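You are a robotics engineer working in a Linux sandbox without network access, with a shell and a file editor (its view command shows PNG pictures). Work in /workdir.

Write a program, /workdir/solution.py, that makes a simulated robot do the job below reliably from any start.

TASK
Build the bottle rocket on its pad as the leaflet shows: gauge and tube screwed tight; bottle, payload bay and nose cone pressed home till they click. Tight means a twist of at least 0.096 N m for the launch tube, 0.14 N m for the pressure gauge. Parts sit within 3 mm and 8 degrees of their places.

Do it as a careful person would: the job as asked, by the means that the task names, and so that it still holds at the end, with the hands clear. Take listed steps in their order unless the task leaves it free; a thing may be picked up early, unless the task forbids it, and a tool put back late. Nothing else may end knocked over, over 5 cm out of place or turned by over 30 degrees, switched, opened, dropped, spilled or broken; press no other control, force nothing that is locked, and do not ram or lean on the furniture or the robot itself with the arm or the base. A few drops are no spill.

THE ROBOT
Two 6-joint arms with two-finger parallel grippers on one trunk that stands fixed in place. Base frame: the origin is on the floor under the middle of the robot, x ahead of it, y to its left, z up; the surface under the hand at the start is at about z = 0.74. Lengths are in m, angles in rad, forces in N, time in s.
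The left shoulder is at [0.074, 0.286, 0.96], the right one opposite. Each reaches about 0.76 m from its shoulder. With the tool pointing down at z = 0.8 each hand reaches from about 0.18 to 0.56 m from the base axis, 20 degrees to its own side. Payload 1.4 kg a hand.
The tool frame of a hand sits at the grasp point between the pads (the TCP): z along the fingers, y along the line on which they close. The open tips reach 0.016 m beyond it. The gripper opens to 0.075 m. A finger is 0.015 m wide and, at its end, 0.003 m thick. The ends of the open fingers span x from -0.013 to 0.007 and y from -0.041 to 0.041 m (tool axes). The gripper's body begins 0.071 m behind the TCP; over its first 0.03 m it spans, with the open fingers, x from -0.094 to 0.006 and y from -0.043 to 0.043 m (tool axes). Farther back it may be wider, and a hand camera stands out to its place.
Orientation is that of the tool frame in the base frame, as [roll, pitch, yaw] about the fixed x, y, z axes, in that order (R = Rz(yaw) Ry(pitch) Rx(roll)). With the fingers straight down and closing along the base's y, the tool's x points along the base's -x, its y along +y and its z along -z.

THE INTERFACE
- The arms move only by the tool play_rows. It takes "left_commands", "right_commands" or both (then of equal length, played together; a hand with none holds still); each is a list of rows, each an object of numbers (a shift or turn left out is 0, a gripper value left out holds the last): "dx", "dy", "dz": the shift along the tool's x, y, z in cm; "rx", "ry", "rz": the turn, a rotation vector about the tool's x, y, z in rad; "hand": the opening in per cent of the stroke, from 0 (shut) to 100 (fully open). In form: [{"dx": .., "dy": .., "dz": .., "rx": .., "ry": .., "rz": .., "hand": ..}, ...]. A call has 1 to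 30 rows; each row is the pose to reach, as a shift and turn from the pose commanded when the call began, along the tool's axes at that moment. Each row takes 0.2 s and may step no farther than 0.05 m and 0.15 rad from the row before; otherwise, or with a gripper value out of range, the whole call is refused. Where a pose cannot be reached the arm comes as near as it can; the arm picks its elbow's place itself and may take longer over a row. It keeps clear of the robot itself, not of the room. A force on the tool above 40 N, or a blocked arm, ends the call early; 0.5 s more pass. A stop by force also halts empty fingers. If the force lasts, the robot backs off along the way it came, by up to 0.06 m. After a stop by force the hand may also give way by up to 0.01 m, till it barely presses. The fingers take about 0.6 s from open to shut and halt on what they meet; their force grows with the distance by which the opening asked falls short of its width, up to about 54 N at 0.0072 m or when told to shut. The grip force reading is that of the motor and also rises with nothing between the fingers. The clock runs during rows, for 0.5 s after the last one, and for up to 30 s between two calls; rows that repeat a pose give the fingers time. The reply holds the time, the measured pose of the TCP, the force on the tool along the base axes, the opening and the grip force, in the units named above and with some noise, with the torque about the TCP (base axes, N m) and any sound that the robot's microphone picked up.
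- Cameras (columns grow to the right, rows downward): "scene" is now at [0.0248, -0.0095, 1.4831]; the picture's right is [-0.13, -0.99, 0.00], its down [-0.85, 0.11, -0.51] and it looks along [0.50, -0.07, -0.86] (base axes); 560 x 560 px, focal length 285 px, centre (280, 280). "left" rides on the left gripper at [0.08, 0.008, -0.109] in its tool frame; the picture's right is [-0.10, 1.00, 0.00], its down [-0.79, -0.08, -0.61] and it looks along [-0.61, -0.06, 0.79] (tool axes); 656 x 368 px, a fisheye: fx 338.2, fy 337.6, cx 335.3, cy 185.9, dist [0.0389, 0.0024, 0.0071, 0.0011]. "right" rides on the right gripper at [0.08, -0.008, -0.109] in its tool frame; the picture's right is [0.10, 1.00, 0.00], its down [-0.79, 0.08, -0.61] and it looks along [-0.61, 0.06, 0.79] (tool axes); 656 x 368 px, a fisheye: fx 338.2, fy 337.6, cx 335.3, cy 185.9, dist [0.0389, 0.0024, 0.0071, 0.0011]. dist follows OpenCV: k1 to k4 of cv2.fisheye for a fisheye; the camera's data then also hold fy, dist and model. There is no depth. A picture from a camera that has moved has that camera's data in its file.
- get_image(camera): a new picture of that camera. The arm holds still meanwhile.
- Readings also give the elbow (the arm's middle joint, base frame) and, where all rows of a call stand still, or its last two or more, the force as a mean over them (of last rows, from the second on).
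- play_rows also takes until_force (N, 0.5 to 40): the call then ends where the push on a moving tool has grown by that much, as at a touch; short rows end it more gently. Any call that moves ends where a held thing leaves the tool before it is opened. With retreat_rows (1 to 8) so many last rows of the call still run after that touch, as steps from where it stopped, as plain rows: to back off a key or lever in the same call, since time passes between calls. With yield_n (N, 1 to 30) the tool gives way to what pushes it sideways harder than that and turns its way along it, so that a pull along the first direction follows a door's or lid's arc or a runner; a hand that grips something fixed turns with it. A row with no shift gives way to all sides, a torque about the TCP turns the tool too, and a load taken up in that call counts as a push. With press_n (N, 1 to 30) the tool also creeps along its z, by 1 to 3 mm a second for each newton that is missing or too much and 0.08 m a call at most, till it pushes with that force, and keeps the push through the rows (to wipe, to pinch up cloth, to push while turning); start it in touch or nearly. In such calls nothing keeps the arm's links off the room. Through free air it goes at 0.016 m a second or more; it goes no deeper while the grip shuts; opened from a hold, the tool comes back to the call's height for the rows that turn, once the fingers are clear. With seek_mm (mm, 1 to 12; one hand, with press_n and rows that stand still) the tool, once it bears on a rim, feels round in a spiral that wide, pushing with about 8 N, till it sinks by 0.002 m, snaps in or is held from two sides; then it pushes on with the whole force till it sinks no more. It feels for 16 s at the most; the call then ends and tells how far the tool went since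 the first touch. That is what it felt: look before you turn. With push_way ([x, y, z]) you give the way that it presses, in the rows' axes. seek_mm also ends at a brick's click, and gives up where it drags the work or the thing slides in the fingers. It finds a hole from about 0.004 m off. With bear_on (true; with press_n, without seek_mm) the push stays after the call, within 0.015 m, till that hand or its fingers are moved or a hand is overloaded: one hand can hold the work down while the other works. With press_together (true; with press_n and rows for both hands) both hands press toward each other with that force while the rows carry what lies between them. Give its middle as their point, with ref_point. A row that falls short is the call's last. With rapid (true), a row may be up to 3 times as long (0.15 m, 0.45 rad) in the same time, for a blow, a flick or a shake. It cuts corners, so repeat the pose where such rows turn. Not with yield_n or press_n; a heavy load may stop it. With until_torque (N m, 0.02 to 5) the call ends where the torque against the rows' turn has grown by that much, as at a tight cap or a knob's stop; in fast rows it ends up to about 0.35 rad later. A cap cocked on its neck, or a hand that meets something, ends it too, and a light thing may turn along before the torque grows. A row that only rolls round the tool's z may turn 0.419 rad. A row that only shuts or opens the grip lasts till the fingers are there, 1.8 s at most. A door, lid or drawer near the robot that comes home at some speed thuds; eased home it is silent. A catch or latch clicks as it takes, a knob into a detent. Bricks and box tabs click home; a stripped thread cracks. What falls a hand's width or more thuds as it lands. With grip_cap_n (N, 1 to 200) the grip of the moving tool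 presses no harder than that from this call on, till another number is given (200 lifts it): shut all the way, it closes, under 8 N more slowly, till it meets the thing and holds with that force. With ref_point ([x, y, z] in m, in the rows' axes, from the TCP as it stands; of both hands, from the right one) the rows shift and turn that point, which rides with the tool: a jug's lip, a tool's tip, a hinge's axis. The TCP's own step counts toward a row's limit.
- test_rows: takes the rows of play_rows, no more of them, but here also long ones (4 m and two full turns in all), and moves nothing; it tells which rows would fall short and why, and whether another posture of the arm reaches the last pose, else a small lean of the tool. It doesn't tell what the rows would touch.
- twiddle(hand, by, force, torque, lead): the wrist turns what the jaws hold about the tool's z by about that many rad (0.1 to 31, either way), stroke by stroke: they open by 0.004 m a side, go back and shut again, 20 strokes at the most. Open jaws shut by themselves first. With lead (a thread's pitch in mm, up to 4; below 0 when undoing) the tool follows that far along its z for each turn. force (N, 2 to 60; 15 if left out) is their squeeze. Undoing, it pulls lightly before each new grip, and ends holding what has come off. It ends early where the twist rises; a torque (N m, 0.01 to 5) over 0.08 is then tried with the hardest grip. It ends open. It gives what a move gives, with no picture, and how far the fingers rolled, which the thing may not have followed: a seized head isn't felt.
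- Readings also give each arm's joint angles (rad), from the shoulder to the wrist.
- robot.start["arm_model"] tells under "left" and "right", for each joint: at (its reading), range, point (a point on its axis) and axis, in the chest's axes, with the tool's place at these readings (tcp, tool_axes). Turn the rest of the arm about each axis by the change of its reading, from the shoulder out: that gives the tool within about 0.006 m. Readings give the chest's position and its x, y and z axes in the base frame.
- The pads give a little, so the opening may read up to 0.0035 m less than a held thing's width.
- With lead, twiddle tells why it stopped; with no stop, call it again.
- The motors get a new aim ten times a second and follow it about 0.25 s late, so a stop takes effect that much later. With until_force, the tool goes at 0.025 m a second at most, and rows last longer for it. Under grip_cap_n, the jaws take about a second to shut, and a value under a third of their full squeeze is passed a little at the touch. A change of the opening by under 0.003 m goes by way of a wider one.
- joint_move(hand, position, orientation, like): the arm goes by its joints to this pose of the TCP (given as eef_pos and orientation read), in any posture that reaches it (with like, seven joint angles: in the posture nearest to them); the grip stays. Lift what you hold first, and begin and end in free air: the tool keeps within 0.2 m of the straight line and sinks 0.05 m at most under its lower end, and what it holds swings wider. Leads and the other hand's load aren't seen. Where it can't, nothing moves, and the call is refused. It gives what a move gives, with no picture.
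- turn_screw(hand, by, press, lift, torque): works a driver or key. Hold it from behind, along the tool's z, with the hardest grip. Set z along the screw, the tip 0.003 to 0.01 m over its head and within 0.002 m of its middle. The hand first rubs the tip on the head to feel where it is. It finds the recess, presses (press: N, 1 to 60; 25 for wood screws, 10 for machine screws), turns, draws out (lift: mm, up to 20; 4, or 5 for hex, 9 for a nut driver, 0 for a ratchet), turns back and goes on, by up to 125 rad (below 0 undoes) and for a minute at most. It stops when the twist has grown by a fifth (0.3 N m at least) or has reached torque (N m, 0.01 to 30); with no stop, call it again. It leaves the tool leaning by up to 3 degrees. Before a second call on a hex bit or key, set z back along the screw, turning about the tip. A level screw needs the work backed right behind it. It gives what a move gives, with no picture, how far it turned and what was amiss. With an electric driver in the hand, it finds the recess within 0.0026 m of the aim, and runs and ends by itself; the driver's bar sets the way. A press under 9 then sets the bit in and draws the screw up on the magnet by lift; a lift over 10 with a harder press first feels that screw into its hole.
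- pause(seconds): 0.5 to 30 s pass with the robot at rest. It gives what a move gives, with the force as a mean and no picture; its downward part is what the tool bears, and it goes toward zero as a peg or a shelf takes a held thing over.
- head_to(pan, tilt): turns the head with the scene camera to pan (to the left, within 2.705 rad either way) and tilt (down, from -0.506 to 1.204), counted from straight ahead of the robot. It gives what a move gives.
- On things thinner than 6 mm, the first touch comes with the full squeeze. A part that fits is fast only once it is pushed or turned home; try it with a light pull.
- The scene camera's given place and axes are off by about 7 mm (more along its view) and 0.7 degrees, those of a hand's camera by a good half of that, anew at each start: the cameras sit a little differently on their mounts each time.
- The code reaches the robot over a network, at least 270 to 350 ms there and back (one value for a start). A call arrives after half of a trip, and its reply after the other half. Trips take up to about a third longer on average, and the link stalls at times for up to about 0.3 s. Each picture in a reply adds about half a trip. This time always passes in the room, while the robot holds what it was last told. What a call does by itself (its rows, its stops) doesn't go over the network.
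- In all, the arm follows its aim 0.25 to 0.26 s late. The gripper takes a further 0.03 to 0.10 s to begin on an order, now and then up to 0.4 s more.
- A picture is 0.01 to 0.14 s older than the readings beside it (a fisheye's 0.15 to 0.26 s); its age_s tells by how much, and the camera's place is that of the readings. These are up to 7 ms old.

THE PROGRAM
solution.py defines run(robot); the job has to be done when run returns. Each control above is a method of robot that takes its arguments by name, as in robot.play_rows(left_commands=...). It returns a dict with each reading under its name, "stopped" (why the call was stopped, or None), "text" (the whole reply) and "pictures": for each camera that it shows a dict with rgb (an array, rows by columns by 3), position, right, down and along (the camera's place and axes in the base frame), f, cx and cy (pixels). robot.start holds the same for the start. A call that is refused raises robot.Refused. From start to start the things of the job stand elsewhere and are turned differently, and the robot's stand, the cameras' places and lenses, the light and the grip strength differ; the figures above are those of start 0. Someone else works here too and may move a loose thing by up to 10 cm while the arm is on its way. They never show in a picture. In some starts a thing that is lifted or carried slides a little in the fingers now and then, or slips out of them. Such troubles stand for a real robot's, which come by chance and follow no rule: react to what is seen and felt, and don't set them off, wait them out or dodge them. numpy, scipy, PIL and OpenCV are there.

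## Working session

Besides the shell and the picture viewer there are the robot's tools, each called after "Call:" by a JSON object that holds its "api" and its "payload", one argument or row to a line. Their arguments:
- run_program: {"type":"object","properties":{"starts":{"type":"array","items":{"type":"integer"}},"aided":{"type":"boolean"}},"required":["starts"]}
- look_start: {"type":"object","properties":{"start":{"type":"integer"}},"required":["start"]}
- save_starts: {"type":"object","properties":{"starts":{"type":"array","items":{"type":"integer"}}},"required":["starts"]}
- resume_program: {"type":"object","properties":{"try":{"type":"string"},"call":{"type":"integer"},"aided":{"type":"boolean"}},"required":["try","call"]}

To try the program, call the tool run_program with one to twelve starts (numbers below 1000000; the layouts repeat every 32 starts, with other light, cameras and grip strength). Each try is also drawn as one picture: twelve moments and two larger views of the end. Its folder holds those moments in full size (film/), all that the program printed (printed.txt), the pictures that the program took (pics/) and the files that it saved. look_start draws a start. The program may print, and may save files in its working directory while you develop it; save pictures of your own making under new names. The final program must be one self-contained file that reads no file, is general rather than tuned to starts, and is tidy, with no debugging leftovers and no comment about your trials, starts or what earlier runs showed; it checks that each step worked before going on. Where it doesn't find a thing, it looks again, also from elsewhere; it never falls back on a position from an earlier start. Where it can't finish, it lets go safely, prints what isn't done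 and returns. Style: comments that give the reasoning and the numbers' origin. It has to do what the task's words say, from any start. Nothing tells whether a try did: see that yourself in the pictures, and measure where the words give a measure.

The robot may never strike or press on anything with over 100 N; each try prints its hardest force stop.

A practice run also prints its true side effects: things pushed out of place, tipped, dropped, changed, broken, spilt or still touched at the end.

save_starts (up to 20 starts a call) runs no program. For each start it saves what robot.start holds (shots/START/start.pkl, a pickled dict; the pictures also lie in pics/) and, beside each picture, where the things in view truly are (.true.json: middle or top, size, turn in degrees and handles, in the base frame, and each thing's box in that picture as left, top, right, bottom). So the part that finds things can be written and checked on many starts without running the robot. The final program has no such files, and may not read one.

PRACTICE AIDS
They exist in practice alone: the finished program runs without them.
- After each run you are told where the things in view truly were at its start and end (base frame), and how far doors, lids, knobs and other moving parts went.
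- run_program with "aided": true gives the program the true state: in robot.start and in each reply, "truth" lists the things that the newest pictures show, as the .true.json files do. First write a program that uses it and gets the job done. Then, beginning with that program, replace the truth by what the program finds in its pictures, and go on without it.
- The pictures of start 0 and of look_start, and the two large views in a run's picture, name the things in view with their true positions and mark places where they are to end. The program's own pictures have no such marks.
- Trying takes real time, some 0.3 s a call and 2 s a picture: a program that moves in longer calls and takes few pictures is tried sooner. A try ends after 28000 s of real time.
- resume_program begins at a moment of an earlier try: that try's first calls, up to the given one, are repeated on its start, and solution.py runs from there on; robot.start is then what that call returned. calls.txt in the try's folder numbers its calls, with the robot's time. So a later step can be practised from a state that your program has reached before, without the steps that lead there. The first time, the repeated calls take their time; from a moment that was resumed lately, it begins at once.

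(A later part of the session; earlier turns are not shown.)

```bash
cd /workdir && cat src/d_arm_model.py src/e_world.py src/f_view.py
```

```text
# ---------------------------------------------------------------------------
# The arms' kinematics
# ---------------------------------------------------------------------------

# Link lengths and joint ranges are those of robot.start["arm_model"]. The angles here are the
# right arm's six moving joints; the left arm is the same arm on the other side.
DOWN = np.diag([-1.0, 1.0, -1.0])
UPPER_ARM, FOREARM, WRIST_LINK = 0.264, np.array([0.245, 0, 0.06]), 0.074
WRIST = np.array([-0.044, 0, -0.1663])      # where the last two axes meet, in the tool's frame
# The elbow is kept from straightening fully, and from folding the hand into the upper arm.
JOINT_LOW = np.array([-1.9, -1.51, 0.36, -1.51, 0.35, -2.03])
JOINT_HIGH = np.array([1.9, 2.03, 2.66, 1.51, 2.79, 2.03])


def shoulder(side):
    return np.array([0.06, 0.3 * side, 0.96])


def pointing(yaw, tilt):
    """The tool's axes with the fingers leaning from straight down by tilt, toward yaw."""
    return rot_z(yaw) @ rot_y(-tilt) @ DOWN


def forward(side, q):
    """A point on each joint's axis, these axes, and the tool's pose."""
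    q = np.moveaxis(q, -1, 0)
    R0 = rot_z(q[0])
    R1, R2 = R0 @ rot_y(q[1]), R0 @ rot_y(q[1] + q[2] - TURN / 4)
    R3 = R0 @ rot_y(q[1] + q[2] + q[3] - TURN / 2)
    R4 = R3 @ rot_x(TURN / 4 - q[4])
    R5 = R4 @ rot_z(-q[5]) @ DOWN
    links = [shoulder(side) + 0 * R0[..., 0], 0.02 * R0[..., 0], UPPER_ARM * R1[..., 2],
             R2 @ FOREARM, -WRIST_LINK * R3[..., 2], 0 * R0[..., 0]]
    points = np.cumsum(np.stack(links, -2), -2)
    axes = np.stack([R0[..., 2], R0[..., 1], R0[..., 1], R0[..., 1], -R3[..., 0], R5[..., 2]], -2)
    return points, axes, frame(points[..., 5, :] - R5 @ WRIST, R5)


def inverse(side, T):
    """The joint angles for a pose of the tool; out of reach, the elbow comes out straight."""
    wrist = carry(T, WRIST) - shoulder(side)
    q0 = heading(wrist)
    M = rot_z(-q0) @ T[..., :3, :3] @ DOWN
    pitch = np.arctan2(M[..., 0, 2], M[..., 2, 2])
    aside = -np.arcsin(np.clip(M[..., 1, 2], -1, 1))
    N = rot_x(-aside) @ rot_y(-pitch) @ M
    out = norm(wrist[..., :2]) - 0.02 + WRIST_LINK * np.sin(pitch)
    high = wrist[..., 2] + WRIST_LINK * np.cos(pitch)
    a, b = UPPER_ARM, norm(FOREARM)
    bend = np.arccos(np.clip((out ** 2 + high ** 2 - a * a - b * b) / (2 * a * b), -1, 1))
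    q1 = np.arctan2(out, high) - np.arctan2(b * np.sin(bend), a + b * np.cos(bend))
    q2 = bend + math.atan2(FOREARM[2], FOREARM[0])
    return np.stack([q0, q1, q2, pitch - q1 - q2 + TURN / 2, TURN / 4 - aside,
                     -heading(N[..., 0])], -1)


def slack(q):
    """How far the nearest joint is from the end of its range."""
    return np.minimum(q - JOINT_LOW, JOINT_HIGH - q).min(-1)


def weight_torques(q):
    """Roughly the torques, in N m, that the arm's own weight puts on joints 1 to 4."""
    _, q1, q2, q3, q4, _ = np.moveaxis(q, -1, 0)
    pitch = q1 + q2 + q3 - TURN / 2
    third = -np.sin(pitch) * (0.8 + 0.53 * np.sin(q4))
    second = third + 17.6 * (FOREARM[0] * np.sin(q1 + q2) - FOREARM[2] * np.cos(q1 + q2))
    return np.stack([second + 7.5 * np.sin(q1), second, third,
                     0.53 * np.cos(pitch) * np.cos(q4)], -1)


# ---------------------------------------------------------------------------
# What is where: one Kalman filter over the arms' errors, the cameras and the things
# ---------------------------------------------------------------------------

class Filter:
    def __init__(self):
        self.members = []
        self.P = np.zeros((0, 0))

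    def enrol(self, member, sigma):
        """Give a member its share of the state, and return where that lies."""
        start = len(self.P)
        self.P = np.pad(self.P, (0, len(sigma)))
        self.P[start:, start:] = np.diag(np.square(sigma))
        self.members.append(member)
        return slice(start, len(self.P))

    def correct(self, step):
        for member in self.members:
            if step[member.at].any():
                member.correct(step[member.at])

    @contextlib.contextmanager
    def supposing(self):
        """What is changed or learnt in here is forgotten afterwards."""
        P, saved = self.P.copy(), [dict(vars(member)) for member in self.members]
        yield
        self.P = P
        for member, fields in zip(self.members, saved):
            vars(member).update(fields)


class Node:
    """A frame that rides on a parent (None: the room). Its place there is being estimated."""

    def __init__(self, state, parent=None, local=np.eye(4), sigma=np.zeros(6)):
        self.state, self.parent, self.local = state, parent, local
        self.at = state.enrol(self, sigma)

    def pose(self):
        return self.parent.pose() @ self.local if self.parent else self.local

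    def place(self):
        return self.pose()[:3, 3]

    def jacobian(self):
        """The twist of this frame in the room for each unit of the state."""
        if self.parent:
            J, axes = self.parent.jacobian(), self.parent.pose()[:3, :3]
        else:
            J, axes = np.zeros((6, len(self.state.P))), np.eye(3)
        J[:, self.at] += pose_twists(self.place(), axes)
        return J

    def correct(self, step):
        self.local = nudged(self.local, step)

    def blur(self, sigma, pivot=None, axes=np.eye(3)):
        """Allow that it has shifted, and turned about a pivot; all is given in its parent's frame."""
        M = pose_twists(np.zeros(3) if pivot is None else pivot - self.local[:3, 3], axes)
        self.state.P[self.at, self.at] += M * np.square(sigma) @ M.T

    def put(self, parent, local, sigma, pivot=None):
        """Forget where it was."""
        self.parent, self.local = parent, local
        self.state.P[self.at] = self.state.P[:, self.at] = 0
        self.blur(sigma, pivot)


class Thing(Node):
    def __init__(self, state, kind, *where):
        super().__init__(state, *where)
        self.kind, self.shape = kind, SHAPES[kind]
        self.found = self.parent is not None
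        self.built = False      # it has been fitted to the rocket
        self.touched = False    # it has been between the fingers, and so may have fallen over
        self.seat = None        # the place in which it has last stood or been tried
        self.last_place = None

    def known(self):
        return self.found and (not isinstance(self.parent, Thing) or self.parent.known())

    def rides_on(self, other):
        return other in (self, self.parent) or isinstance(self.parent, Thing) and self.parent.rides_on(other)

    def middle(self):
        return carry(self.pose(), self.shape.centre)


class Finger(Node):
    """Seeing the fingers tells how the camera sits on the hand."""

    def __init__(self, arm, side):
        self.state, self.parent, self.side = arm.state, arm, side
        self.kind, self.shape = 'finger', FINGERS[side]

    @property
    def local(self):
        return frame([0, self.side * self.parent.gap / 2, 0])

    def jacobian(self):
        return self.parent.jacobian()


class ArmModel:
    """Where an arm truly is, given its readings.

    The readings are off by an offset in each joint, by the joints' give under the arm's weight,
    by a shift and tilt of the mount, and by a small rest that changes from posture to posture."""

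    TYPICAL = np.r_[np.zeros(6), 0, 0, 0.01, 0.008, np.zeros(4), -0.018, np.zeros(6)]
    DRIFT = six(0.7, 0.7, 0.7, 0.08, 0.08, 0.08)
    SPREAD = np.r_[0.015, 0.015, 0.02, 0.04, 0.04, 0.025, 0.001, 0.0015, 0.006, 0.008,
                   0.004, 0.004, 0.005, 0.004, 0.007, DRIFT]

    def __init__(self, state, name, start):
        self.state, self.name, self.side = state, name, 1 if name == 'left' else -1
        self.errors = self.TYPICAL.copy()
        self.at = state.enrol(self, self.SPREAD)
        self.q = None
        self.read(start)
        self.fingers = [Finger(self, side) for side in (-1, 1)]
        self.camera = Node(state, self, inv(self.reading) @ camera_pose(start['pictures'][name]),
                           six(3, 2.5, 4, 0.3, 0.3, 0.3))

    def read(self, reply):
        position, angles, self.gap, self.force, self.moment = (
            np.array(reply[f'{self.name}_{key}'])
            for key in ('eef_pos', 'orientation', 'finger_gap', 'wrist_force', 'moment'))
        self.reading = frame(position, Rotation.from_euler('xyz', angles).as_matrix())
        q = inverse(self.side, self.reading)
        if self.q is not None:
            rest = slice(self.at.stop - 6, self.at.stop)
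            keep = math.exp(-norm(q - self.q) / 0.4)
            self.errors[-6:] *= keep
            self.state.P[rest] *= keep
            self.state.P[:, rest] *= keep
            self.state.P[rest, rest] += np.diag(self.DRIFT ** 2 * (1 - keep ** 2))
        self.q = q
        self.correct(0)

    def correct(self, step):
        self.errors = self.errors + step
        R = rot([*self.errors[13:15], 0])
        self.mount = frame(shoulder(self.side) - R @ shoulder(self.side) + self.errors[10:13], R)
        self.points, self.axes, self.tool = self.chain(self.q)

    def bend(self, q):
        bend = np.zeros_like(q) + self.errors[:6]
        bend[..., 1:5] += self.errors[6:10] * weight_torques(q)
        return bend

    def chain(self, q):
        """As forward(), but what is true when the joints read q."""
        points, axes, tool = forward(self.side, q + self.bend(q))
        return (carry(self.mount, points), axes @ self.mount[:3, :3].T,
                nudged(self.mount @ tool, self.errors[-6:]))

    def solve(self, T):
        """What the joints have to read for the tool to be truly at T."""
        q = inverse(self.side, inv(self.mount) @ nudged(T, -self.errors[-6:]))
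        return q - self.bend(q - self.bend(q))

    def pose(self):
        return self.tool

    def jacobian(self):
        J = np.zeros((6, len(self.state.P)))
        joints = twists(self.axes, self.points)
        J[:, self.at] = np.hstack([joints, joints[:, 1:5] * weight_torques(self.q),
                                   pose_twists(self.points[0])[:, :5],
                                   pose_twists(self.tool[:3, 3])])
        return J

    def bodies(self, camera):
        """What of this arm may hide things from a camera."""
        links = [(LINK, frame(a, onto(UP, b - a))) for a, b in zip(self.points[1:3], self.points[2:4])]
        case = [] if camera is self.camera else [(CAMERA_CASE, self.tool)]
        return ([(shape, T, None) for shape, T in links + case + [(PALM, self.tool)]]
                + [(finger.shape, finger.pose(), finger) for finger in self.fingers])


def camera_pose(picture):
    return frame(picture['position'], Rotation.from_matrix(
        np.array([picture[axis] for axis in ('right', 'down', 'along')]).T).as_matrix())


# ---------------------------------------------------------------------------
# Pictures: colours, templates and edges
# ---------------------------------------------------------------------------

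# A pixel is described by log(red / green), log(blue / green) and log brightness, each less the
# table's, which takes out the light and the camera's colour cast. Each row is one shade of a
# colour: the mean of these three, their standard deviations, and their correlations.
#SHADES


def shade_weights():
    """Each shade's log likelihood, as weights on the products of a pixel's three figures."""
    rows = []
    for _, *figures in SHADES:
        mean, sigma, (ab, ac, bc) = np.reshape(figures, (3, 3))
        C = np.array([[1, ab, ac], [ab, 1, bc], [ac, bc, 1]]) * np.outer(sigma, sigma)
        M = np.c_[np.eye(3), -mean]
        Q = -0.5 * M.T @ np.linalg.inv(C) @ M
        Q[3, 3] -= 0.5 * math.log(np.linalg.det(C))
        rows.append((Q * (2 - np.eye(4)))[np.triu_indices(4)])
    return np.float32(rows)


def cast(bodies, eye, rays):
    """For each ray: the depth, the number of the body, the face and the colour that it meets."""
    depth = np.full(len(rays), 9.0)
    who, face, colour = np.full(len(rays), -1), np.zeros(len(rays), int), np.zeros(len(rays), int)
    for i, (shape, T, _) in enumerate(bodies):
        hit, d, f = shape.cast((eye - T[:3, 3]) @ T[:3, :3], rays, T[:3, :3])
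        nearer = d < depth[hit]
        hit, f = hit[nearer], f[nearer]
        depth[hit], who[hit], face[hit], colour[hit] = d[nearer], i, f, shape.paint[f]
    return depth, who, face, colour


def grid(low, counts, step):
    u, v = np.meshgrid(*(low[k] + step * np.arange(counts[k]) for k in (0, 1)))
    return np.stack([u, v], -1)


class View:
    """One picture, with its lens and the likeness of each pixel to each colour."""

    WEIGHTS = shade_weights()

    def __init__(self, picture, camera, posture):
        self.camera, self.posture = camera, posture
        self.rgb = cv2.GaussianBlur(np.float32(picture['rgb']), (0, 0), 0.7)
        self.size = np.array(self.rgb.shape[1::-1])
        self.f = np.array([picture['f'], picture.get('fy', picture['f'])])
        self.centre = np.array([picture['cx'], picture['cy']])
        self.bulge = np.r_[1, picture['dist']] if 'dist' in picture else None
        self.likeness = self.brightness = None

    def project(self, X):
        T = self.camera.pose()
        X = (X - T[:3, 3]) @ T[:3, :3]
        r = norm(X[..., :2]) + 1e-12
        a = np.minimum(np.arctan2(r, X[..., 2]), 1.45)
        out = np.tan(a) if self.bulge is None else a * np.polyval(self.bulge[::-1], a * a)
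        return X[..., :2] * (out / r)[..., None] * self.f + self.centre

    def rays(self, uv):
        xy = (uv.reshape(-1, 2) - self.centre) / self.f
        r = norm(xy) + 1e-12
        a = np.arctan(r) if self.bulge is None else r
        for _ in range(0 if self.bulge is None else 5):
            a = r / np.polyval(self.bulge[::-1], a * a)
        return np.c_[xy * (np.sin(a) / r)[:, None], np.cos(a)] @ self.camera.pose()[:3, :3].T

    def cast(self, bodies, uv):
        found = cast(bodies, self.camera.place(), self.rays(uv))
        return [a.reshape(uv.shape[:-1]) for a in found]

    def on_plane(self, uv, z):
        eye, rays = self.camera.place(), self.rays(uv)
        along = (z - eye[2]) / np.minimum(rays[:, 2], -0.02)
        return (eye + rays * along[:, None]).reshape(uv.shape[:-1] + (3,))

    def shows(self, uv, margin=0):
        return ((uv >= margin) & (uv <= self.size - 1 - margin)).all(-1)

    def scale(self, X):
        """Pixels for each metre at X."""
        return self.f[0] / norm(X - self.camera.place())

    def slopes(self, X, ways):
        """How far, in pixels along ways, the points X move for each unit of their twist."""
        moved = self.project(X + 1e-5 * np.r_[np.zeros((1, 3)), np.eye(3)][:, None])
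        D = ((moved[1:] - moved[0]) * ways).sum(-1).T / 1e-5
        return np.hstack([D, np.cross(X, D)])

    def figures(self, bodies, last):
        """Each pixel's three figures, and the table's colour that they were counted from."""
        logs = np.log(self.rgb + 8) @ np.float32([[1, 0, 1 / 3], [-1, -1, 1 / 3], [0, 1, 1 / 3]])
        uv = grid((6, 6), self.size // 12, 12)
        x, y, _ = np.moveaxis(self.on_plane(uv, TABLE), -1, 0)
        bare = logs[uv[..., 1], uv[..., 0]][
            (self.cast(bodies, uv)[1] < 0) & (x > 0.2) & (x < 0.8) & (abs(y) < 0.6)]
        # The table is the commonest greyish blue in sight.
        bare = bare[(norm(bare[:, :2] - [-0.12, 0.1]) < 0.25) & (bare[:, 1] > bare[:, 0] - 0.03)]
        table = np.median(bare, 0) if len(bare) > 40 or last is None and len(bare) else last
        if table is None:
            raise Trouble('the table is not in sight')
        return logs - table, table

    def read_colours(self, bodies, last):
        figures, table = self.figures(bodies, last)
        terms = np.vstack([figures.reshape(-1, 3).T, np.ones((1, self.size.prod()), np.float32)])
        i, j = np.triu_indices(4)
        odds = self.WEIGHTS @ (terms[i] * terms[j])
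        # -2 is the log likelihood of a colour that belongs to nothing here.
        best = np.maximum(odds.max(0), -2)
        self.likeness = np.full((len(COLOURS), self.size.prod()), 0.6, np.float16)
        for c, colour in enumerate(COLOURS[:ANY]):
            own = odds[[name == colour for name, *_ in SHADES]].max(0)
            self.likeness[c] = 1 / (1 + ((best - own) / 3) ** 2)
        self.brightness = math.exp(table[2])
        return table

    def like(self, colour, uv):
        u, v = np.moveaxis(np.clip(np.rint(uv), 0, self.size - 1).astype(int), -1, 0)
        return np.float32(self.likeness[colour, v * self.size[0] + u])

    def match(self, group, others, reach, detail=26):
        """Slide a drawing of some bodies over the picture, by up to reach pixels.

        Returns a score from -1 (not there) over 0 (can't tell) to 1, the share of the drawing
        that is in sight, the best shift, and that shift's covariance."""
        corners = np.vstack([carry(T, shape.corners) for shape, T, _ in group])
        uv = np.clip(self.project(corners), -0.3 * self.size, 1.3 * self.size)
        step = max(1.0, math.sqrt(np.ptp(uv, axis=0).prod()) / detail, reach / 24)
        n = math.ceil(reach / step)
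        counts = (np.ptp(uv, axis=0) / step).astype(int) + 8 + 2 * n
        uv = grid(uv.min(0) - (n + 3) * step, counts, step)
        inner = slice(n, counts[1] - n), slice(n, counts[0] - n)
        depth, who, _, colour = self.cast(group, uv[inner])
        behind, _, _, backdrop = self.cast(others, uv)
        drawn = (who >= 0) & (colour != ANY)
        if not drawn.any():
            return 0, 0, None, None
        clear = self.shows(uv) & (behind > depth.min())
        seen = drawn & (depth < behind[inner] + 0.002)
        share = (seen & clear[inner]).sum() / drawn.sum()
        if seen.sum() < 8:
            return 0, share, None, None
        usual = self.like(backdrop, uv)
        # Beyond the table lies a pale wall, against which white proves nothing.
        wall = (behind > 8) & (abs(self.on_plane(uv, TABLE)[..., :2] - AREA[0]) > np.add(AREA[1], 0.1)).any(-1)
        usual[wall] = np.maximum(usual[wall], self.like(COLOURS.index('white'), uv[wall]))

        def slide(values, mask):
            return cv2.matchTemplate(np.float32(values * clear), np.float32(mask), cv2.TM_CCORR)

        gains = {c: self.like(c, uv) - usual for c in np.unique(colour[seen])}
        gain = sum(slide(values, seen & (colour == c)) for c, values in gains.items())
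        count = slide(1, seen)
        # Its colours have to end at its outline.
        near, far = (cv2.dilate(np.uint8(who >= 0), np.ones((k, k))) for k in (3, 7))
        stray = slide(np.max([0 * usual, *gains.values()], 0), far > near) / (slide(1, far > near) + 4)
        scores = gain / np.maximum(count, max(0.5 * seen.sum(), 10)) - stray
        shifts = grid((-n * step, -n * step), scores.shape[::-1], step).reshape(-1, 2)
        scores = scores.ravel()
        best = scores.argmax()
        weights = np.exp((scores - scores[best]) / 0.03)
        weights /= weights.sum()
        near_best = weights * (norm(shifts - shifts[best]) < 1.5 * step)
        shift = near_best @ shifts / near_best.sum()
        spread = (shifts - shift).T * weights @ (shifts - shift) + np.eye(2) * (1 + 0.7 * step) ** 2
        return scores[best], count.ravel()[best] / drawn.sum(), shift, spread

    def outlines(self, nodes, bodies):
        """For each node, sample the edges that ought to show: points and tangents in its own
        frame, the colours on either side, and which side is the node's (0: both)."""
        eye, drafts = self.camera.place(), []
        for node in nodes:
            T = node.pose()
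            edges = node.shape.edges(carry(inv(T), eye))
            apart = max(1.0, 2.5 / (self.scale(T[:3, 3]) * MM), len(edges) / 700)
            edges = edges[np.arange(0, len(edges), apart).astype(int)]
            X, uv, normal, stretch = self.edge_places(T, edges)
            keep = self.shows(uv, 6) & (stretch > 0.35)
            drafts.append((edges[keep], norm(X - eye)[keep],
                           uv[keep, None] + normal[keep, None] * np.c_[[-2.2, -0.5, 0.5, 2.2]]))
        hits = self.cast(bodies, np.vstack([draft[2] for draft in drafts]))
        ends = np.cumsum([len(draft[0]) for draft in drafts])[:-1]
        samples = {}
        for node, (edges, distance, _), depth, who, face, colour in zip(
                nodes, drafts, *(np.split(a, ends) for a in hits)):
            own = who[:, 1:3] == [owner for _, _, owner in bodies].index(node)
            beyond = depth[:, 1:3] - distance[:, None]
            slop = 1 / self.scale(node.place())
            in_sight = ((beyond > np.where(own, -0.01, -0.002) - 3 * slop).all(1)
                        & (own & (beyond < 0.005 + 3 * slop)).any(1))
            face = 1000 * who + face
            crease = (face[:, 1] != face[:, 2]) | (abs(beyond[:, 0] - beyond[:, 1]) > 0.008)
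            alone = (face[:, 0] == face[:, 1]) & (face[:, 2] == face[:, 3])
            contrast = ((colour[:, 1] != colour[:, 2]) & (colour[:, 0] == colour[:, 1])
                        & (colour[:, 2] == colour[:, 3]))
            painted = (own & (colour[:, 1:3] != ANY)).any(1)
            keep = in_sight & painted & (contrast | crease & alone & (node.kind != 'finger'))
            samples[node] = edges[keep], colour[keep, 1:3], (own[:, 0] * 1.0 - own[:, 1])[keep]
        return samples

    def support(self, node, bodies):
        """For each sample of a node's edges, how much better than by chance an edge shows just there."""
        edges, colours, _ = self.outlines([node], bodies)[node]
        if len(edges) < 6:
            return np.zeros(1)
        _, uv, normal, _ = self.edge_places(node.pose(), edges)
        miss, quality = self.find_edges(uv, normal, colours, 2)
        return quality / (1 + miss ** 2) - 0.1

    def edge_places(self, T, edges):
        X = carry(T, edges[:, :3])
        uv = self.project(X)
        along = self.project(X + edges[:, 3:] @ T[:3, :3].T * 1e-4) - uv
        return X, uv, unit(along)[:, ::-1] * [1, -1], norm(along) / (1e-4 * self.scale(X))

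    def find_edges(self, uv, normal, colours, reach):
        """How far along each normal the edge is found, and how well it shows (0 to 1)."""
        pitch = 0.5 if reach < 4 else 1.0
        n = round(1 / pitch)
        s = np.arange(-reach - 4, reach + 4.01, pitch)
        line = uv[:, None] + s[:, None] * normal[:, None]
        aside = normal[:, None, ::-1] * [1, -1]
        rgb = sum(cv2.remap(self.rgb, np.float32(line + k * aside), None, cv2.INTER_LINEAR,
                            borderMode=cv2.BORDER_REPLICATE) for k in (-1, 0, 1)) / 3
        lead = self.like(colours[:, :1], line) - self.like(colours[:, 1:], line)

        def at(values, pixels):
            """The values that many pixels on from each place within reach."""
            start = round((4 + pixels) * n)
            return values[:, start:start + len(s) - 8 * n]

        d = pitch
        before, here, after = (norm(at(rgb, k + d) - at(rgb, k - d)) / (2 * d * self.brightness)
                               for k in (-d, 0, d))
        change = sum(at(lead, -k) - at(lead, k) for k in (1, 2, 3)) / 3
        s = s[4 * n:-4 * n]
        contrast = colours[:, :1] != colours[:, 1:]
        quality = here / (here + 0.04) * np.where(contrast, np.clip(0.35 + 0.5 * change, 0.05, 1), 0.6)
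        quality *= (here > before) & (here >= after) & (here > 0.015)
        best = np.arange(len(uv)), (quality * np.exp(-(s / reach) ** 2)).argmax(1)
        before, here, after = before[best], here[best], after[best]
        peak = np.clip(0.5 * (before - after) / (before - 2 * here + after - 1e-9), -0.5, 0.5)
        return s[best[1]] + pitch * peak, quality[best]
```

```bash
cd /workdir && cat src/g_sight.py
```

```text
# ---------------------------------------------------------------------------
# Finding things and keeping track of them
# ---------------------------------------------------------------------------

# The colours by which each kind is sought, and the height and half width of that patch in mm.
# The large and striking come first, so that they are not taken for something smaller.
TELLTALES = dict(
    pad=(['green'], 22, 70), leaflet=(['green'], 41, 32), rack=(['wood', 'red'], 20, 55),
    stand=(['wood'], 20, 35), can=(['blue'], 35, 32), collar=(['yellow'], 28, 26),
    nose=(['red'], 45, 32), bay=(['white'], 22, 30), gauge=(['white', 'black'], 25, 20),
    chute=(['orange'], 22, 15), seal=(['black'], 5, 16), ballast=(['lead'], 12, 21),
    bottle=(['red'], 91, 22), tube=(['white'], 20, 14), fin=(['red'], 10, 22))
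LEAFLET_PATCH = (0.143, 0.022, 0.041)       # its dark green picture of the rocket from above
FURNITURE = ('pad', 'leaflet', 'rack', 'stand')
PALE = ('tube', 'bay')      # on their shaded side these have the table's colour
# Scores of View.match(): enough from one picture, enough from several, and proof of absence.
SURE, SEEN, UNSEEN = 0.5, 0.33, -0.15
AREA = (0.505, 0), (0.335, 0.7)       # the middle and the half sizes of where things are sought
first = operator.itemgetter(0)


def resting_poses(kind, fallen):
    """The ways in which a thing may stand or lie on a flat surface, its middle over the origin."""
    yaws = dict(can=np.arange(0, 90, 15), leaflet=np.arange(-115, -64, 5)).get(
        kind, np.arange(0, 360, 15) if kind in FURNITURE + ('fin',) else [0])
    turns = [rot_z(yaw * DEG) for yaw in yaws]
    if fallen and kind not in FURNITURE:
        if kind in ('gauge', 'collar', 'can', 'bottle', 'bay', 'ballast'):
            turns += [R @ rot_x(TURN / 2) for R in turns]
        rolls = dict(can=[45], fin=[0, 180], seal=[]).get(kind, [0])
        leans = dict(gauge=[58, 90], collar=[97], nose=[90, 113]).get(kind, [90])
        turns += [rot_z(yaw * DEG) @ rot_x(tilt * DEG) @ rot_z(roll * DEG)
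                  for yaw in range(0, 360, 20) for tilt in leans for roll in rolls]
    shape = SHAPES[kind]
    return [frame([*-(R @ shape.centre)[:2], -(shape.corners @ R[2]).min()], R) for R in turns]


class World:
    def __init__(self, start, make_arm):
        self.state = state = Filter()
        self.arms = [make_arm(state, name, start) for name in ('left', 'right')]
        self.head = Node(state, None, camera_pose(start['pictures']['scene']))
        self.head_camera = Node(state, self.head, np.eye(4), six(5, 5, 8, 0.5, 0.5, 0.5))
        self.table_colours = {}
        self.parts = parts = {kind: Thing(state, kind) for kind in TELLTALES
                              if kind not in ('tube', 'fin')}
        parts['socket'] = Thing(state, 'socket', parts['pad'], frame(SOCKET_PLACE),
                                six(1, 1, 0.3, 0, 0, 0))
        parts['stud'] = Thing(state, 'stud', parts['pad'], frame(STUD_PLACE), six(2, 2, 0.5, 0, 0, 0))
        parts['tube'] = Thing(state, 'tube', parts['stand'], STAND_HOLE, six(2, 2, 0.5, 1, 1, 0))
        self.fins = [Thing(state, 'fin', parts['rack'], slot, six(2, 1, 0.3, 1, 0.3, 1))
                     for slot in RACK_SLOTS]
        parts['rocket'] = Thing(state, 'rocket', parts['socket'])     # the room that it will take up
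        parts['rocket'].found = False
        self.things = [*parts.values(), *self.fins]
        self.scores = {}
        self.setbacks = 0       # how often the present step has gone wrong
        self.footprint = []     # places where things have stood, which therefore are table

    def bodies(self, camera, without=()):
        return ([body for arm in self.arms for body in arm.bodies(camera) if body[2] not in without]
                + [(thing.shape, thing.pose(), thing) for thing in self.things
                   if thing.known() and thing not in without] + [(TRUNK, np.eye(4), None)])

    def group(self, node):
        """A node with all that rides on it."""
        return [node] + [t for t in self.things if t is not node and t.found and t.rides_on(node)]

    def ground(self, p):
        """The height of what a loose thing would lie on at p."""
        pad = self.parts['pad']
        on_pad = pad.found and (abs(carry(inv(pad.local), p)[:2]) < pad.shape.high[:2]).all()
        return TABLE + PAD_TOP * on_pad

    def posture(self):
        return [(arm.q, arm.gap) for arm in self.arms], self.head.local

    def revisit(self, views):
        """Each of some views in turn, with the robot as it stood for that picture."""
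        now = self.posture()
        for view in [*views, None]:
            joints, self.head.local = view.posture if view else now
            for arm, (arm.q, arm.gap) in zip(self.arms, joints):
                arm.correct(0)
            if view:
                yield view

    def study(self, picture, camera, focus=(), widely=False):
        """Learn from a picture. The things in focus are checked more closely than the rest.
        A loose thing that is not where it was is sought all over the picture."""
        view = View(picture, camera, self.posture())
        self.table_colours[camera] = view.read_colours(self.bodies(camera),
                                                       self.table_colours.get(camera))
        self.scores, hints, nodes = {}, {}, []
        fingers = camera.parent.fingers if widely and camera is not self.head_camera else []
        for node in fingers + self.things:
            if node in fingers or node.known() and self.worth_fitting(view, node, focus):
                if self.track(view, node, node in focus, hints):
                    nodes.append(node)
        self.fit(view, [n for n in nodes if n in fingers or n.known()], hints)
        for thing in self.things:
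            if thing in focus and (thing in nodes or thing in self.scores):
                self.scrutinise(view, thing)
            score = self.scores.get(thing, 1) * thing.found
            if thing.parent is None and score < (SEEN if thing in focus else UNSEEN):
                self.find(thing, [view], SURE, thing.touched)
        return view

    @staticmethod
    def worth_fitting(view, thing, focus):
        middle = thing.middle()
        pixels = thing.shape.radius * view.scale(middle)
        near = any(t.rides_on(thing) for t in focus) or view.scale(middle) > 600 or not focus
        return thing.kind != 'leaflet' and near and pixels > 4 and view.shows(view.project(middle), -0.7 * pixels)

    def pixel_spread(self, view, node, X, own=False):
        """The covariance of where X shows in the picture; with own, from the node's place alone."""
        J = view.slopes(np.array([X, X]), np.eye(2)) @ (node.jacobian() - view.camera.jacobian())
        at = node.at if own else slice(None)
        return J[:, at] @ self.state.P[at, at] @ J[:, at].T

    def track(self, view, node, closely, hints):
        """Check by its colours where a node shows. Returns whether its edges should be fitted."""
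        X = carry(node.pose(), node.shape.centre)
        loose = isinstance(node, Thing) and not isinstance(node.parent, Thing)
        if isinstance(node, Thing) and not (loose or closely):
            if np.trace(self.pixel_spread(view, node, X, own=True)) < 3 ** 2:
                return True
        spread = self.pixel_spread(view, node, X)
        reach = 3 * math.sqrt(np.linalg.eigvalsh(spread)[1]) + 3 + loose * 0.012 * view.scale(X)
        group = self.group(node)
        score, share, shift, noise = view.match([(n.shape, n.pose(), n) for n in group],
                                                self.bodies(view.camera, group), min(reach, 70))
        if shift is None or share < 0.2:
            return False
        if share > 0.4:
            self.scores[node] = score
        if score < 0.15:
            return score > -0.1 and (np.trace(spread) < 3 ** 2 or closely and node.kind in PALE)
        if loose and shift @ np.linalg.solve(spread + noise, shift) > 3.5 ** 2:
            if node.parent is None:
                node.blur(six(15, 15, 0, 0, 0, 5))
            elif node.parent is view.camera.parent:
                node.blur(six(8, 0.3, 8, 0.3, 8, 0.3))      # it has slid between the pads
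            else:
                return True
        hints[node] = node.shape.centre, view.project(X) + shift, noise
        return True

    @staticmethod
    def lose(thing):
        thing.last_place = thing.place()
        thing.parent, thing.found, thing.built = None, False, False

    def trial(self, view, thing, T, reach, detail=26):
        """How well a thing shows within reach of the pose T: the score, its weight as evidence,
        the best pose, and a hint for fit()."""
        group, X = self.group(thing), carry(T, thing.shape.centre)
        pixels = view.scale(X) * thing.shape.radius
        if not view.shows(view.project(X), -0.5 * pixels):
            return 0, 0, T, None
        score, share, shift, noise = view.match(
            [(n.shape, T @ inv(thing.pose()) @ n.pose(), None) for n in group],
            self.bodies(view.camera, group), reach * view.scale(X) + 2, detail)
        if shift is None or share < (0.3 if thing.kind in FURNITURE else 0.5):
            return 0, 0, T, None
        uv = view.project(X) + shift
        return (score, share * min(1, pixels / 16), shifted(T, view.on_plane(uv, X[2]) - X),
                (thing.shape.centre, uv, noise))

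    def free(self, thing, T):
        """Whether a thing could be at T without reaching deep into another."""
        points = carry(T, np.vstack([thing.shape.skin, thing.shape.centre]))
        return all(t.shape.distance(carry(inv(t.pose()), points)).min() > -0.005
                   for t in self.things if t.known() and not t.rides_on(thing))

    def ways_to_rest(self, view, thing, uv, fallen):
        """Scores and poses in which a thing might show about a pixel: the best first, and each
        unlike those before it."""
        poses, reach = resting_poses(thing.kind, fallen), min(0.5 * thing.shape.radius + 0.01, 0.07)
        floor = TABLE if thing.kind in FURNITURE else self.ground(view.on_plane(uv, TABLE + 0.02))
        tried, given = [], []
        for T in poses:
            patch = carry(T, LEAFLET_PATCH if thing.kind == 'leaflet' else thing.shape.centre)
            up = patch[2] if fallen else TELLTALES[thing.kind][1] * MM
            T = shifted(T, [*(view.on_plane(uv, floor + up) - patch)[:2], floor])
            tried.append(self.trial(view, thing, T, reach, 16))
        for _, _, T, _ in sorted(tried, key=first, reverse=True):
            alike = [norm(offset(T, P)[3:]) for P in given if abs(P[2, 2] - T[2, 2]) < 0.2]
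            if len(alike) < 3 and min(alike, default=9) > 25 * DEG:
                given.append(T)
                score, weight, T, _ = max(
                    (self.trial(view, thing, swung(T, carry(T, thing.shape.centre), rot_z(yaw * DEG)), 0.3 * reach)
                     for yaw in ((0, -5, 5) if len(poses) > 1 else (0,))), key=first)
                yield score * weight ** 0.3, T

    def sightings(self, view, thing, fallen):
        """The poses, with their scores, in which a thing would best explain patches of its colour."""
        colours, height, half = TELLTALES[thing.kind]
        for uv in self.patches(view, self.bodies(view.camera, self.group(thing)), colours, height * MM, half * MM):
            score, T = next(self.ways_to_rest(view, thing, uv, fallen))
            if score > 0.05 and (abs(T[:2, 3] - AREA[0]) < AREA[1]).all() and (
                    thing.kind in FURNITURE or self.free(thing, T)):
                yield score, T

    def poll(self, thing, T, views):
        """The mean score of a pose in some views, and each view's trial."""
        votes = [self.trial(view, thing, T, 0.008) for view in self.revisit(views)]
        scores, weights = np.array([vote[:2] for vote in votes]).T
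        return scores @ weights / (weights.sum() + 0.1), votes

    def find(self, thing, views, needed=SEEN, fallen=True):
        """Put a thing where some views agree best that it is, if they do agree on a place."""
        haunts = thing.seat.haunts() if thing.seat and not thing.found else []
        poses = [thing.pose()] * thing.found + [thing.seat.base.pose() @ local for local in haunts]
        polls = [self.poll(thing, T, views) for T in poses]
        if max(map(first, polls), default=0) < SURE + 0.1:
            for _, T in sorted((sighting for view in self.revisit(views)
                                for sighting in self.sightings(view, thing, fallen)), key=first)[::-1]:
                apart = [norm(offset(T, P) / six(15, 15, 15, 30, 30, 30)) for P in poses]
                if len(poses) < 6 and min(apart, default=9) > 1:
                    poses.append(T)
                    polls.append(self.poll(thing, T, views))
        score, votes = max(polls, key=first, default=(-1, None))
        self.polls = [(round(float(s), 2), T[:2, 3].round(2).tolist()) for (s, _), T in zip(polls, poses)] #DEV
        if thing.kind == 'leaflet':
            needed *= 0.5       # its print and the wall behind it cost it half of its score
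        if score < needed or thing.found and score < polls[0][0] + 0.1:
            return
        best = list(map(first, polls)).index(score)
        if best < len(haunts):
            self.anchor(thing, thing.seat.base, haunts[best], six(3, 3, 4, 8, 8, 4), views)
        else:
            ranked = sorted(zip(views, votes), key=lambda p: p[1][0] * p[1][1], reverse=True)
            T = ranked[0][1][2]
            if fallen:
                T = self.which_way_up(thing, T, [view for view, _ in ranked[:4]], None if score > SURE else 0)
                if T is None:
                    return
            self.set_down(thing, T, views)
            self.footprint.append(thing.place()[:2])
        self.scores[thing] = score

    def anchor(self, thing, base, local, sigma, views):
        """Place a thing afresh and fit it to some views. Returns how much of its edges shows in them."""
        thing.put(base, local, sigma, carry(local, thing.shape.centre))
        thing.found, support = True, 0
        for view, (score, _, _, hint) in zip(self.revisit(views), self.poll(thing, thing.pose(), views)[1]):
            if score > SEEN / 2 or hint and thing.kind in PALE:
                self.fit(view, self.group(thing), {thing: hint} if score > SEEN / 2 else {})
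                support += view.support(thing, self.bodies(view.camera)).sum()
        return support

    def set_down(self, thing, T, views):
        """As anchor(), for a loose thing that rests about as T has it."""
        upright = abs(T[2, 2]) > 0.999
        if not upright or len(resting_poses(thing.kind, False)) > 1:
            T = max((swung(T, carry(T, thing.shape.centre), rot_z(yaw * DEG)) for yaw in (0, -3, 3, -7, 7)),
                    key=lambda T: self.poll(thing, T, views)[0])
        return self.anchor(thing, None, T, six(30, 30, 0.1, 0, 0, 8) if upright else six(30, 30, 2, 4, 4, 12), views)

    def which_way_up(self, thing, T, views, support=None):
        """Colours tell well where a thing is, but edges tell better how it lies. Returns the way of
        resting about T whose edges show best; or None, if T's support is not clearly outdone."""

        def lead(P):
            return 1 if P[2, 2] < 0.9 else 1.1 if thing.touched else 2

        options, merits = [T], []
        for view in self.revisit(views[:1]):
            uv = view.project(carry(T, thing.shape.centre))
            options += [P for _, P in self.ways_to_rest(view, thing, uv, True)]
        for P in options:
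            with self.state.supposing():
                merits.append(lead(P) * self.set_down(thing, P, views))
        self.merits = [(round(lean(P) / DEG), round(heading(P[:3, 2]) / DEG), round(float(self.poll(thing, P, views)[0]), 2), round(float(m))) for P, m in zip(options, merits)] #DEV
        if support is None or max(merits) > 1.2 * lead(T) * max(support, 5):
            return options[np.argmax(merits)]
        return None

    def scrutinise(self, view, thing):
        """Settle by its edges what the colours leave in doubt about a thing that is seen from close by."""
        support = view.support(thing, self.bodies(view.camera))
        if thing.parent is None and (thing.touched or support.mean() < 0.2):
            T = self.which_way_up(thing, thing.pose(), [view], support.sum())
            if T is not None:
                self.set_down(thing, T, [view])
                self.scores[thing] = self.poll(thing, thing.pose(), [view])[0]
        elif thing.parent in self.arms and len(support) > 30 and support.mean() < 0.12:
            # It may have tipped between the pads by more than the fit can follow.
            options = [swung(thing.local, np.zeros(3), rot_y(a * DEG)) for a in (0, -12, 12, -24, 24, -38, 38)]
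            merits, sigma = [], six(4, 0.4, 4, 0.7, 5, 0.7)
            for local in options:
                with self.state.supposing():
                    merits.append(self.anchor(thing, thing.parent, local, sigma, [view]))
            note('  tipped?', thing.kind, len(support), round(support.sum()), np.round(merits)) #DEV
            if max(merits) > 0.18 * len(support):
                self.anchor(thing, thing.parent, options[np.argmax(merits)], sigma, [view])
                self.scores[thing] = self.poll(thing, thing.pose(), [view])[0]
        if thing.kind in PALE:
            support = view.support(thing, self.bodies(view.camera))
            if len(support) > 20:
                self.scores[thing] = max(self.scores.get(thing, -1), 2.5 * (support.mean() - 0.03))

    @staticmethod
    def patches(view, bodies, colours, height, half):
        """The pixels of up to three patches of these colours that no known body accounts for."""
        cell = max(0.004, half / 4)
        xy = grid(np.subtract(*AREA) - 0.03, (np.add(AREA[1], 0.03) * 2 / cell).astype(int), cell)
        uv = view.project(np.dstack([xy, np.full(xy.shape[:2], TABLE + height)]))
        like = np.max([view.like(COLOURS.index(c), uv) for c in colours], 0) * view.shows(uv)
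        likely = like > 0.3
        like[likely] -= view.like(view.cast(bodies, uv[likely])[3], uv[likely])
        like = np.float32(np.maximum(like, 0) * likely)
        inner, outer = (cv2.GaussianBlur(like, (0, 0), k * half / cell) for k in (0.55, 1.5))
        contrast = inner - outer
        peaks = (contrast >= cv2.dilate(contrast, np.ones((7, 7)))) & (contrast > 0.08)
        return uv[peaks][np.argsort(-contrast[peaks])[:3]]

    def fit(self, view, nodes, hints):
        """Update the filter with the nodes' edges, seeking them ever nearer to where they should be."""
        if not nodes:
            return
        state, total, samples = self.state, np.zeros(len(self.state.P)), {}
        for i, reach in enumerate((0, 8, 5, 3, 2, 2)):
            if i in (1, 3):
                samples = view.outlines(nodes, self.bodies(view.camera))
            H, b, camera = np.zeros_like(state.P), np.zeros_like(total), view.camera.jacobian()
            for node in nodes:
                A, g = self.evidence(view, node, samples.get(node), hints.get(node), reach)
                J = node.jacobian() - camera
                H += J.T @ A @ J
                b += J.T @ g
            P = np.linalg.solve(np.eye(len(H)) + state.P @ H, state.P)
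            step = P @ (b + H @ total) - total
            state.correct(step)
            total += step
        state.P = (P + P.T) / 2

    @staticmethod
    def evidence(view, node, samples, hint, reach):
        """What the picture says of a node's twist against the camera: information matrix and vector."""
        T = node.pose()
        A, g = np.zeros((6, 6)), np.zeros(6)
        if samples and len(samples[0]) > 5:
            edges, colours, side = samples
            X, uv, normal, _ = view.edge_places(T, edges)
            miss, quality = view.find_edges(uv, normal, colours, reach)
            noise = 0.3 * reach
            weight = quality / (1 + (miss / noise) ** 2) ** 1.5 / noise ** 2
            # Blur makes an outline seem up to 0.4 pixels too wide or narrow all round.
            rows = np.c_[view.slopes(X, normal), side]
            A, g = rows.T * weight @ rows, rows.T @ (weight * miss)
            share = A[:6, 6] / (A[6, 6] + 0.4 ** -2)
            A, g = A[:6, :6] - np.outer(share, A[6, :6]), g[:6] - share * g[6]
        if hint:
            X = carry(T, hint[0])
            rows = view.slopes(np.array([X, X]), np.eye(2))
            miss = hint[1] - view.project(X)
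            doubt = 1 + (reach > 0) * miss @ np.linalg.solve(hint[2], miss) / 2
            weighted = np.linalg.solve(hint[2] * doubt, rows)
            A, g = A + rows.T @ weighted, g + weighted.T @ miss
        # However many edges agree, the model's own errors set a floor to what they can tell.
        X = carry(T, node.shape.centre)
        ray = X - view.camera.place()
        across, turn = 0.15 * MM + 0.3 / view.scale(X), 0.1 * DEG + 0.2 * MM / node.shape.radius
        along = across + norm(ray) * (0.002 + 0.25 * MM / node.shape.radius)
        floor = pose_twists(X, onto(UP, ray)) * [across, across, along, *[turn] * 3]
        damp = np.linalg.inv(np.eye(6) + A @ floor @ floor.T)
        return damp @ A, damp @ g
```

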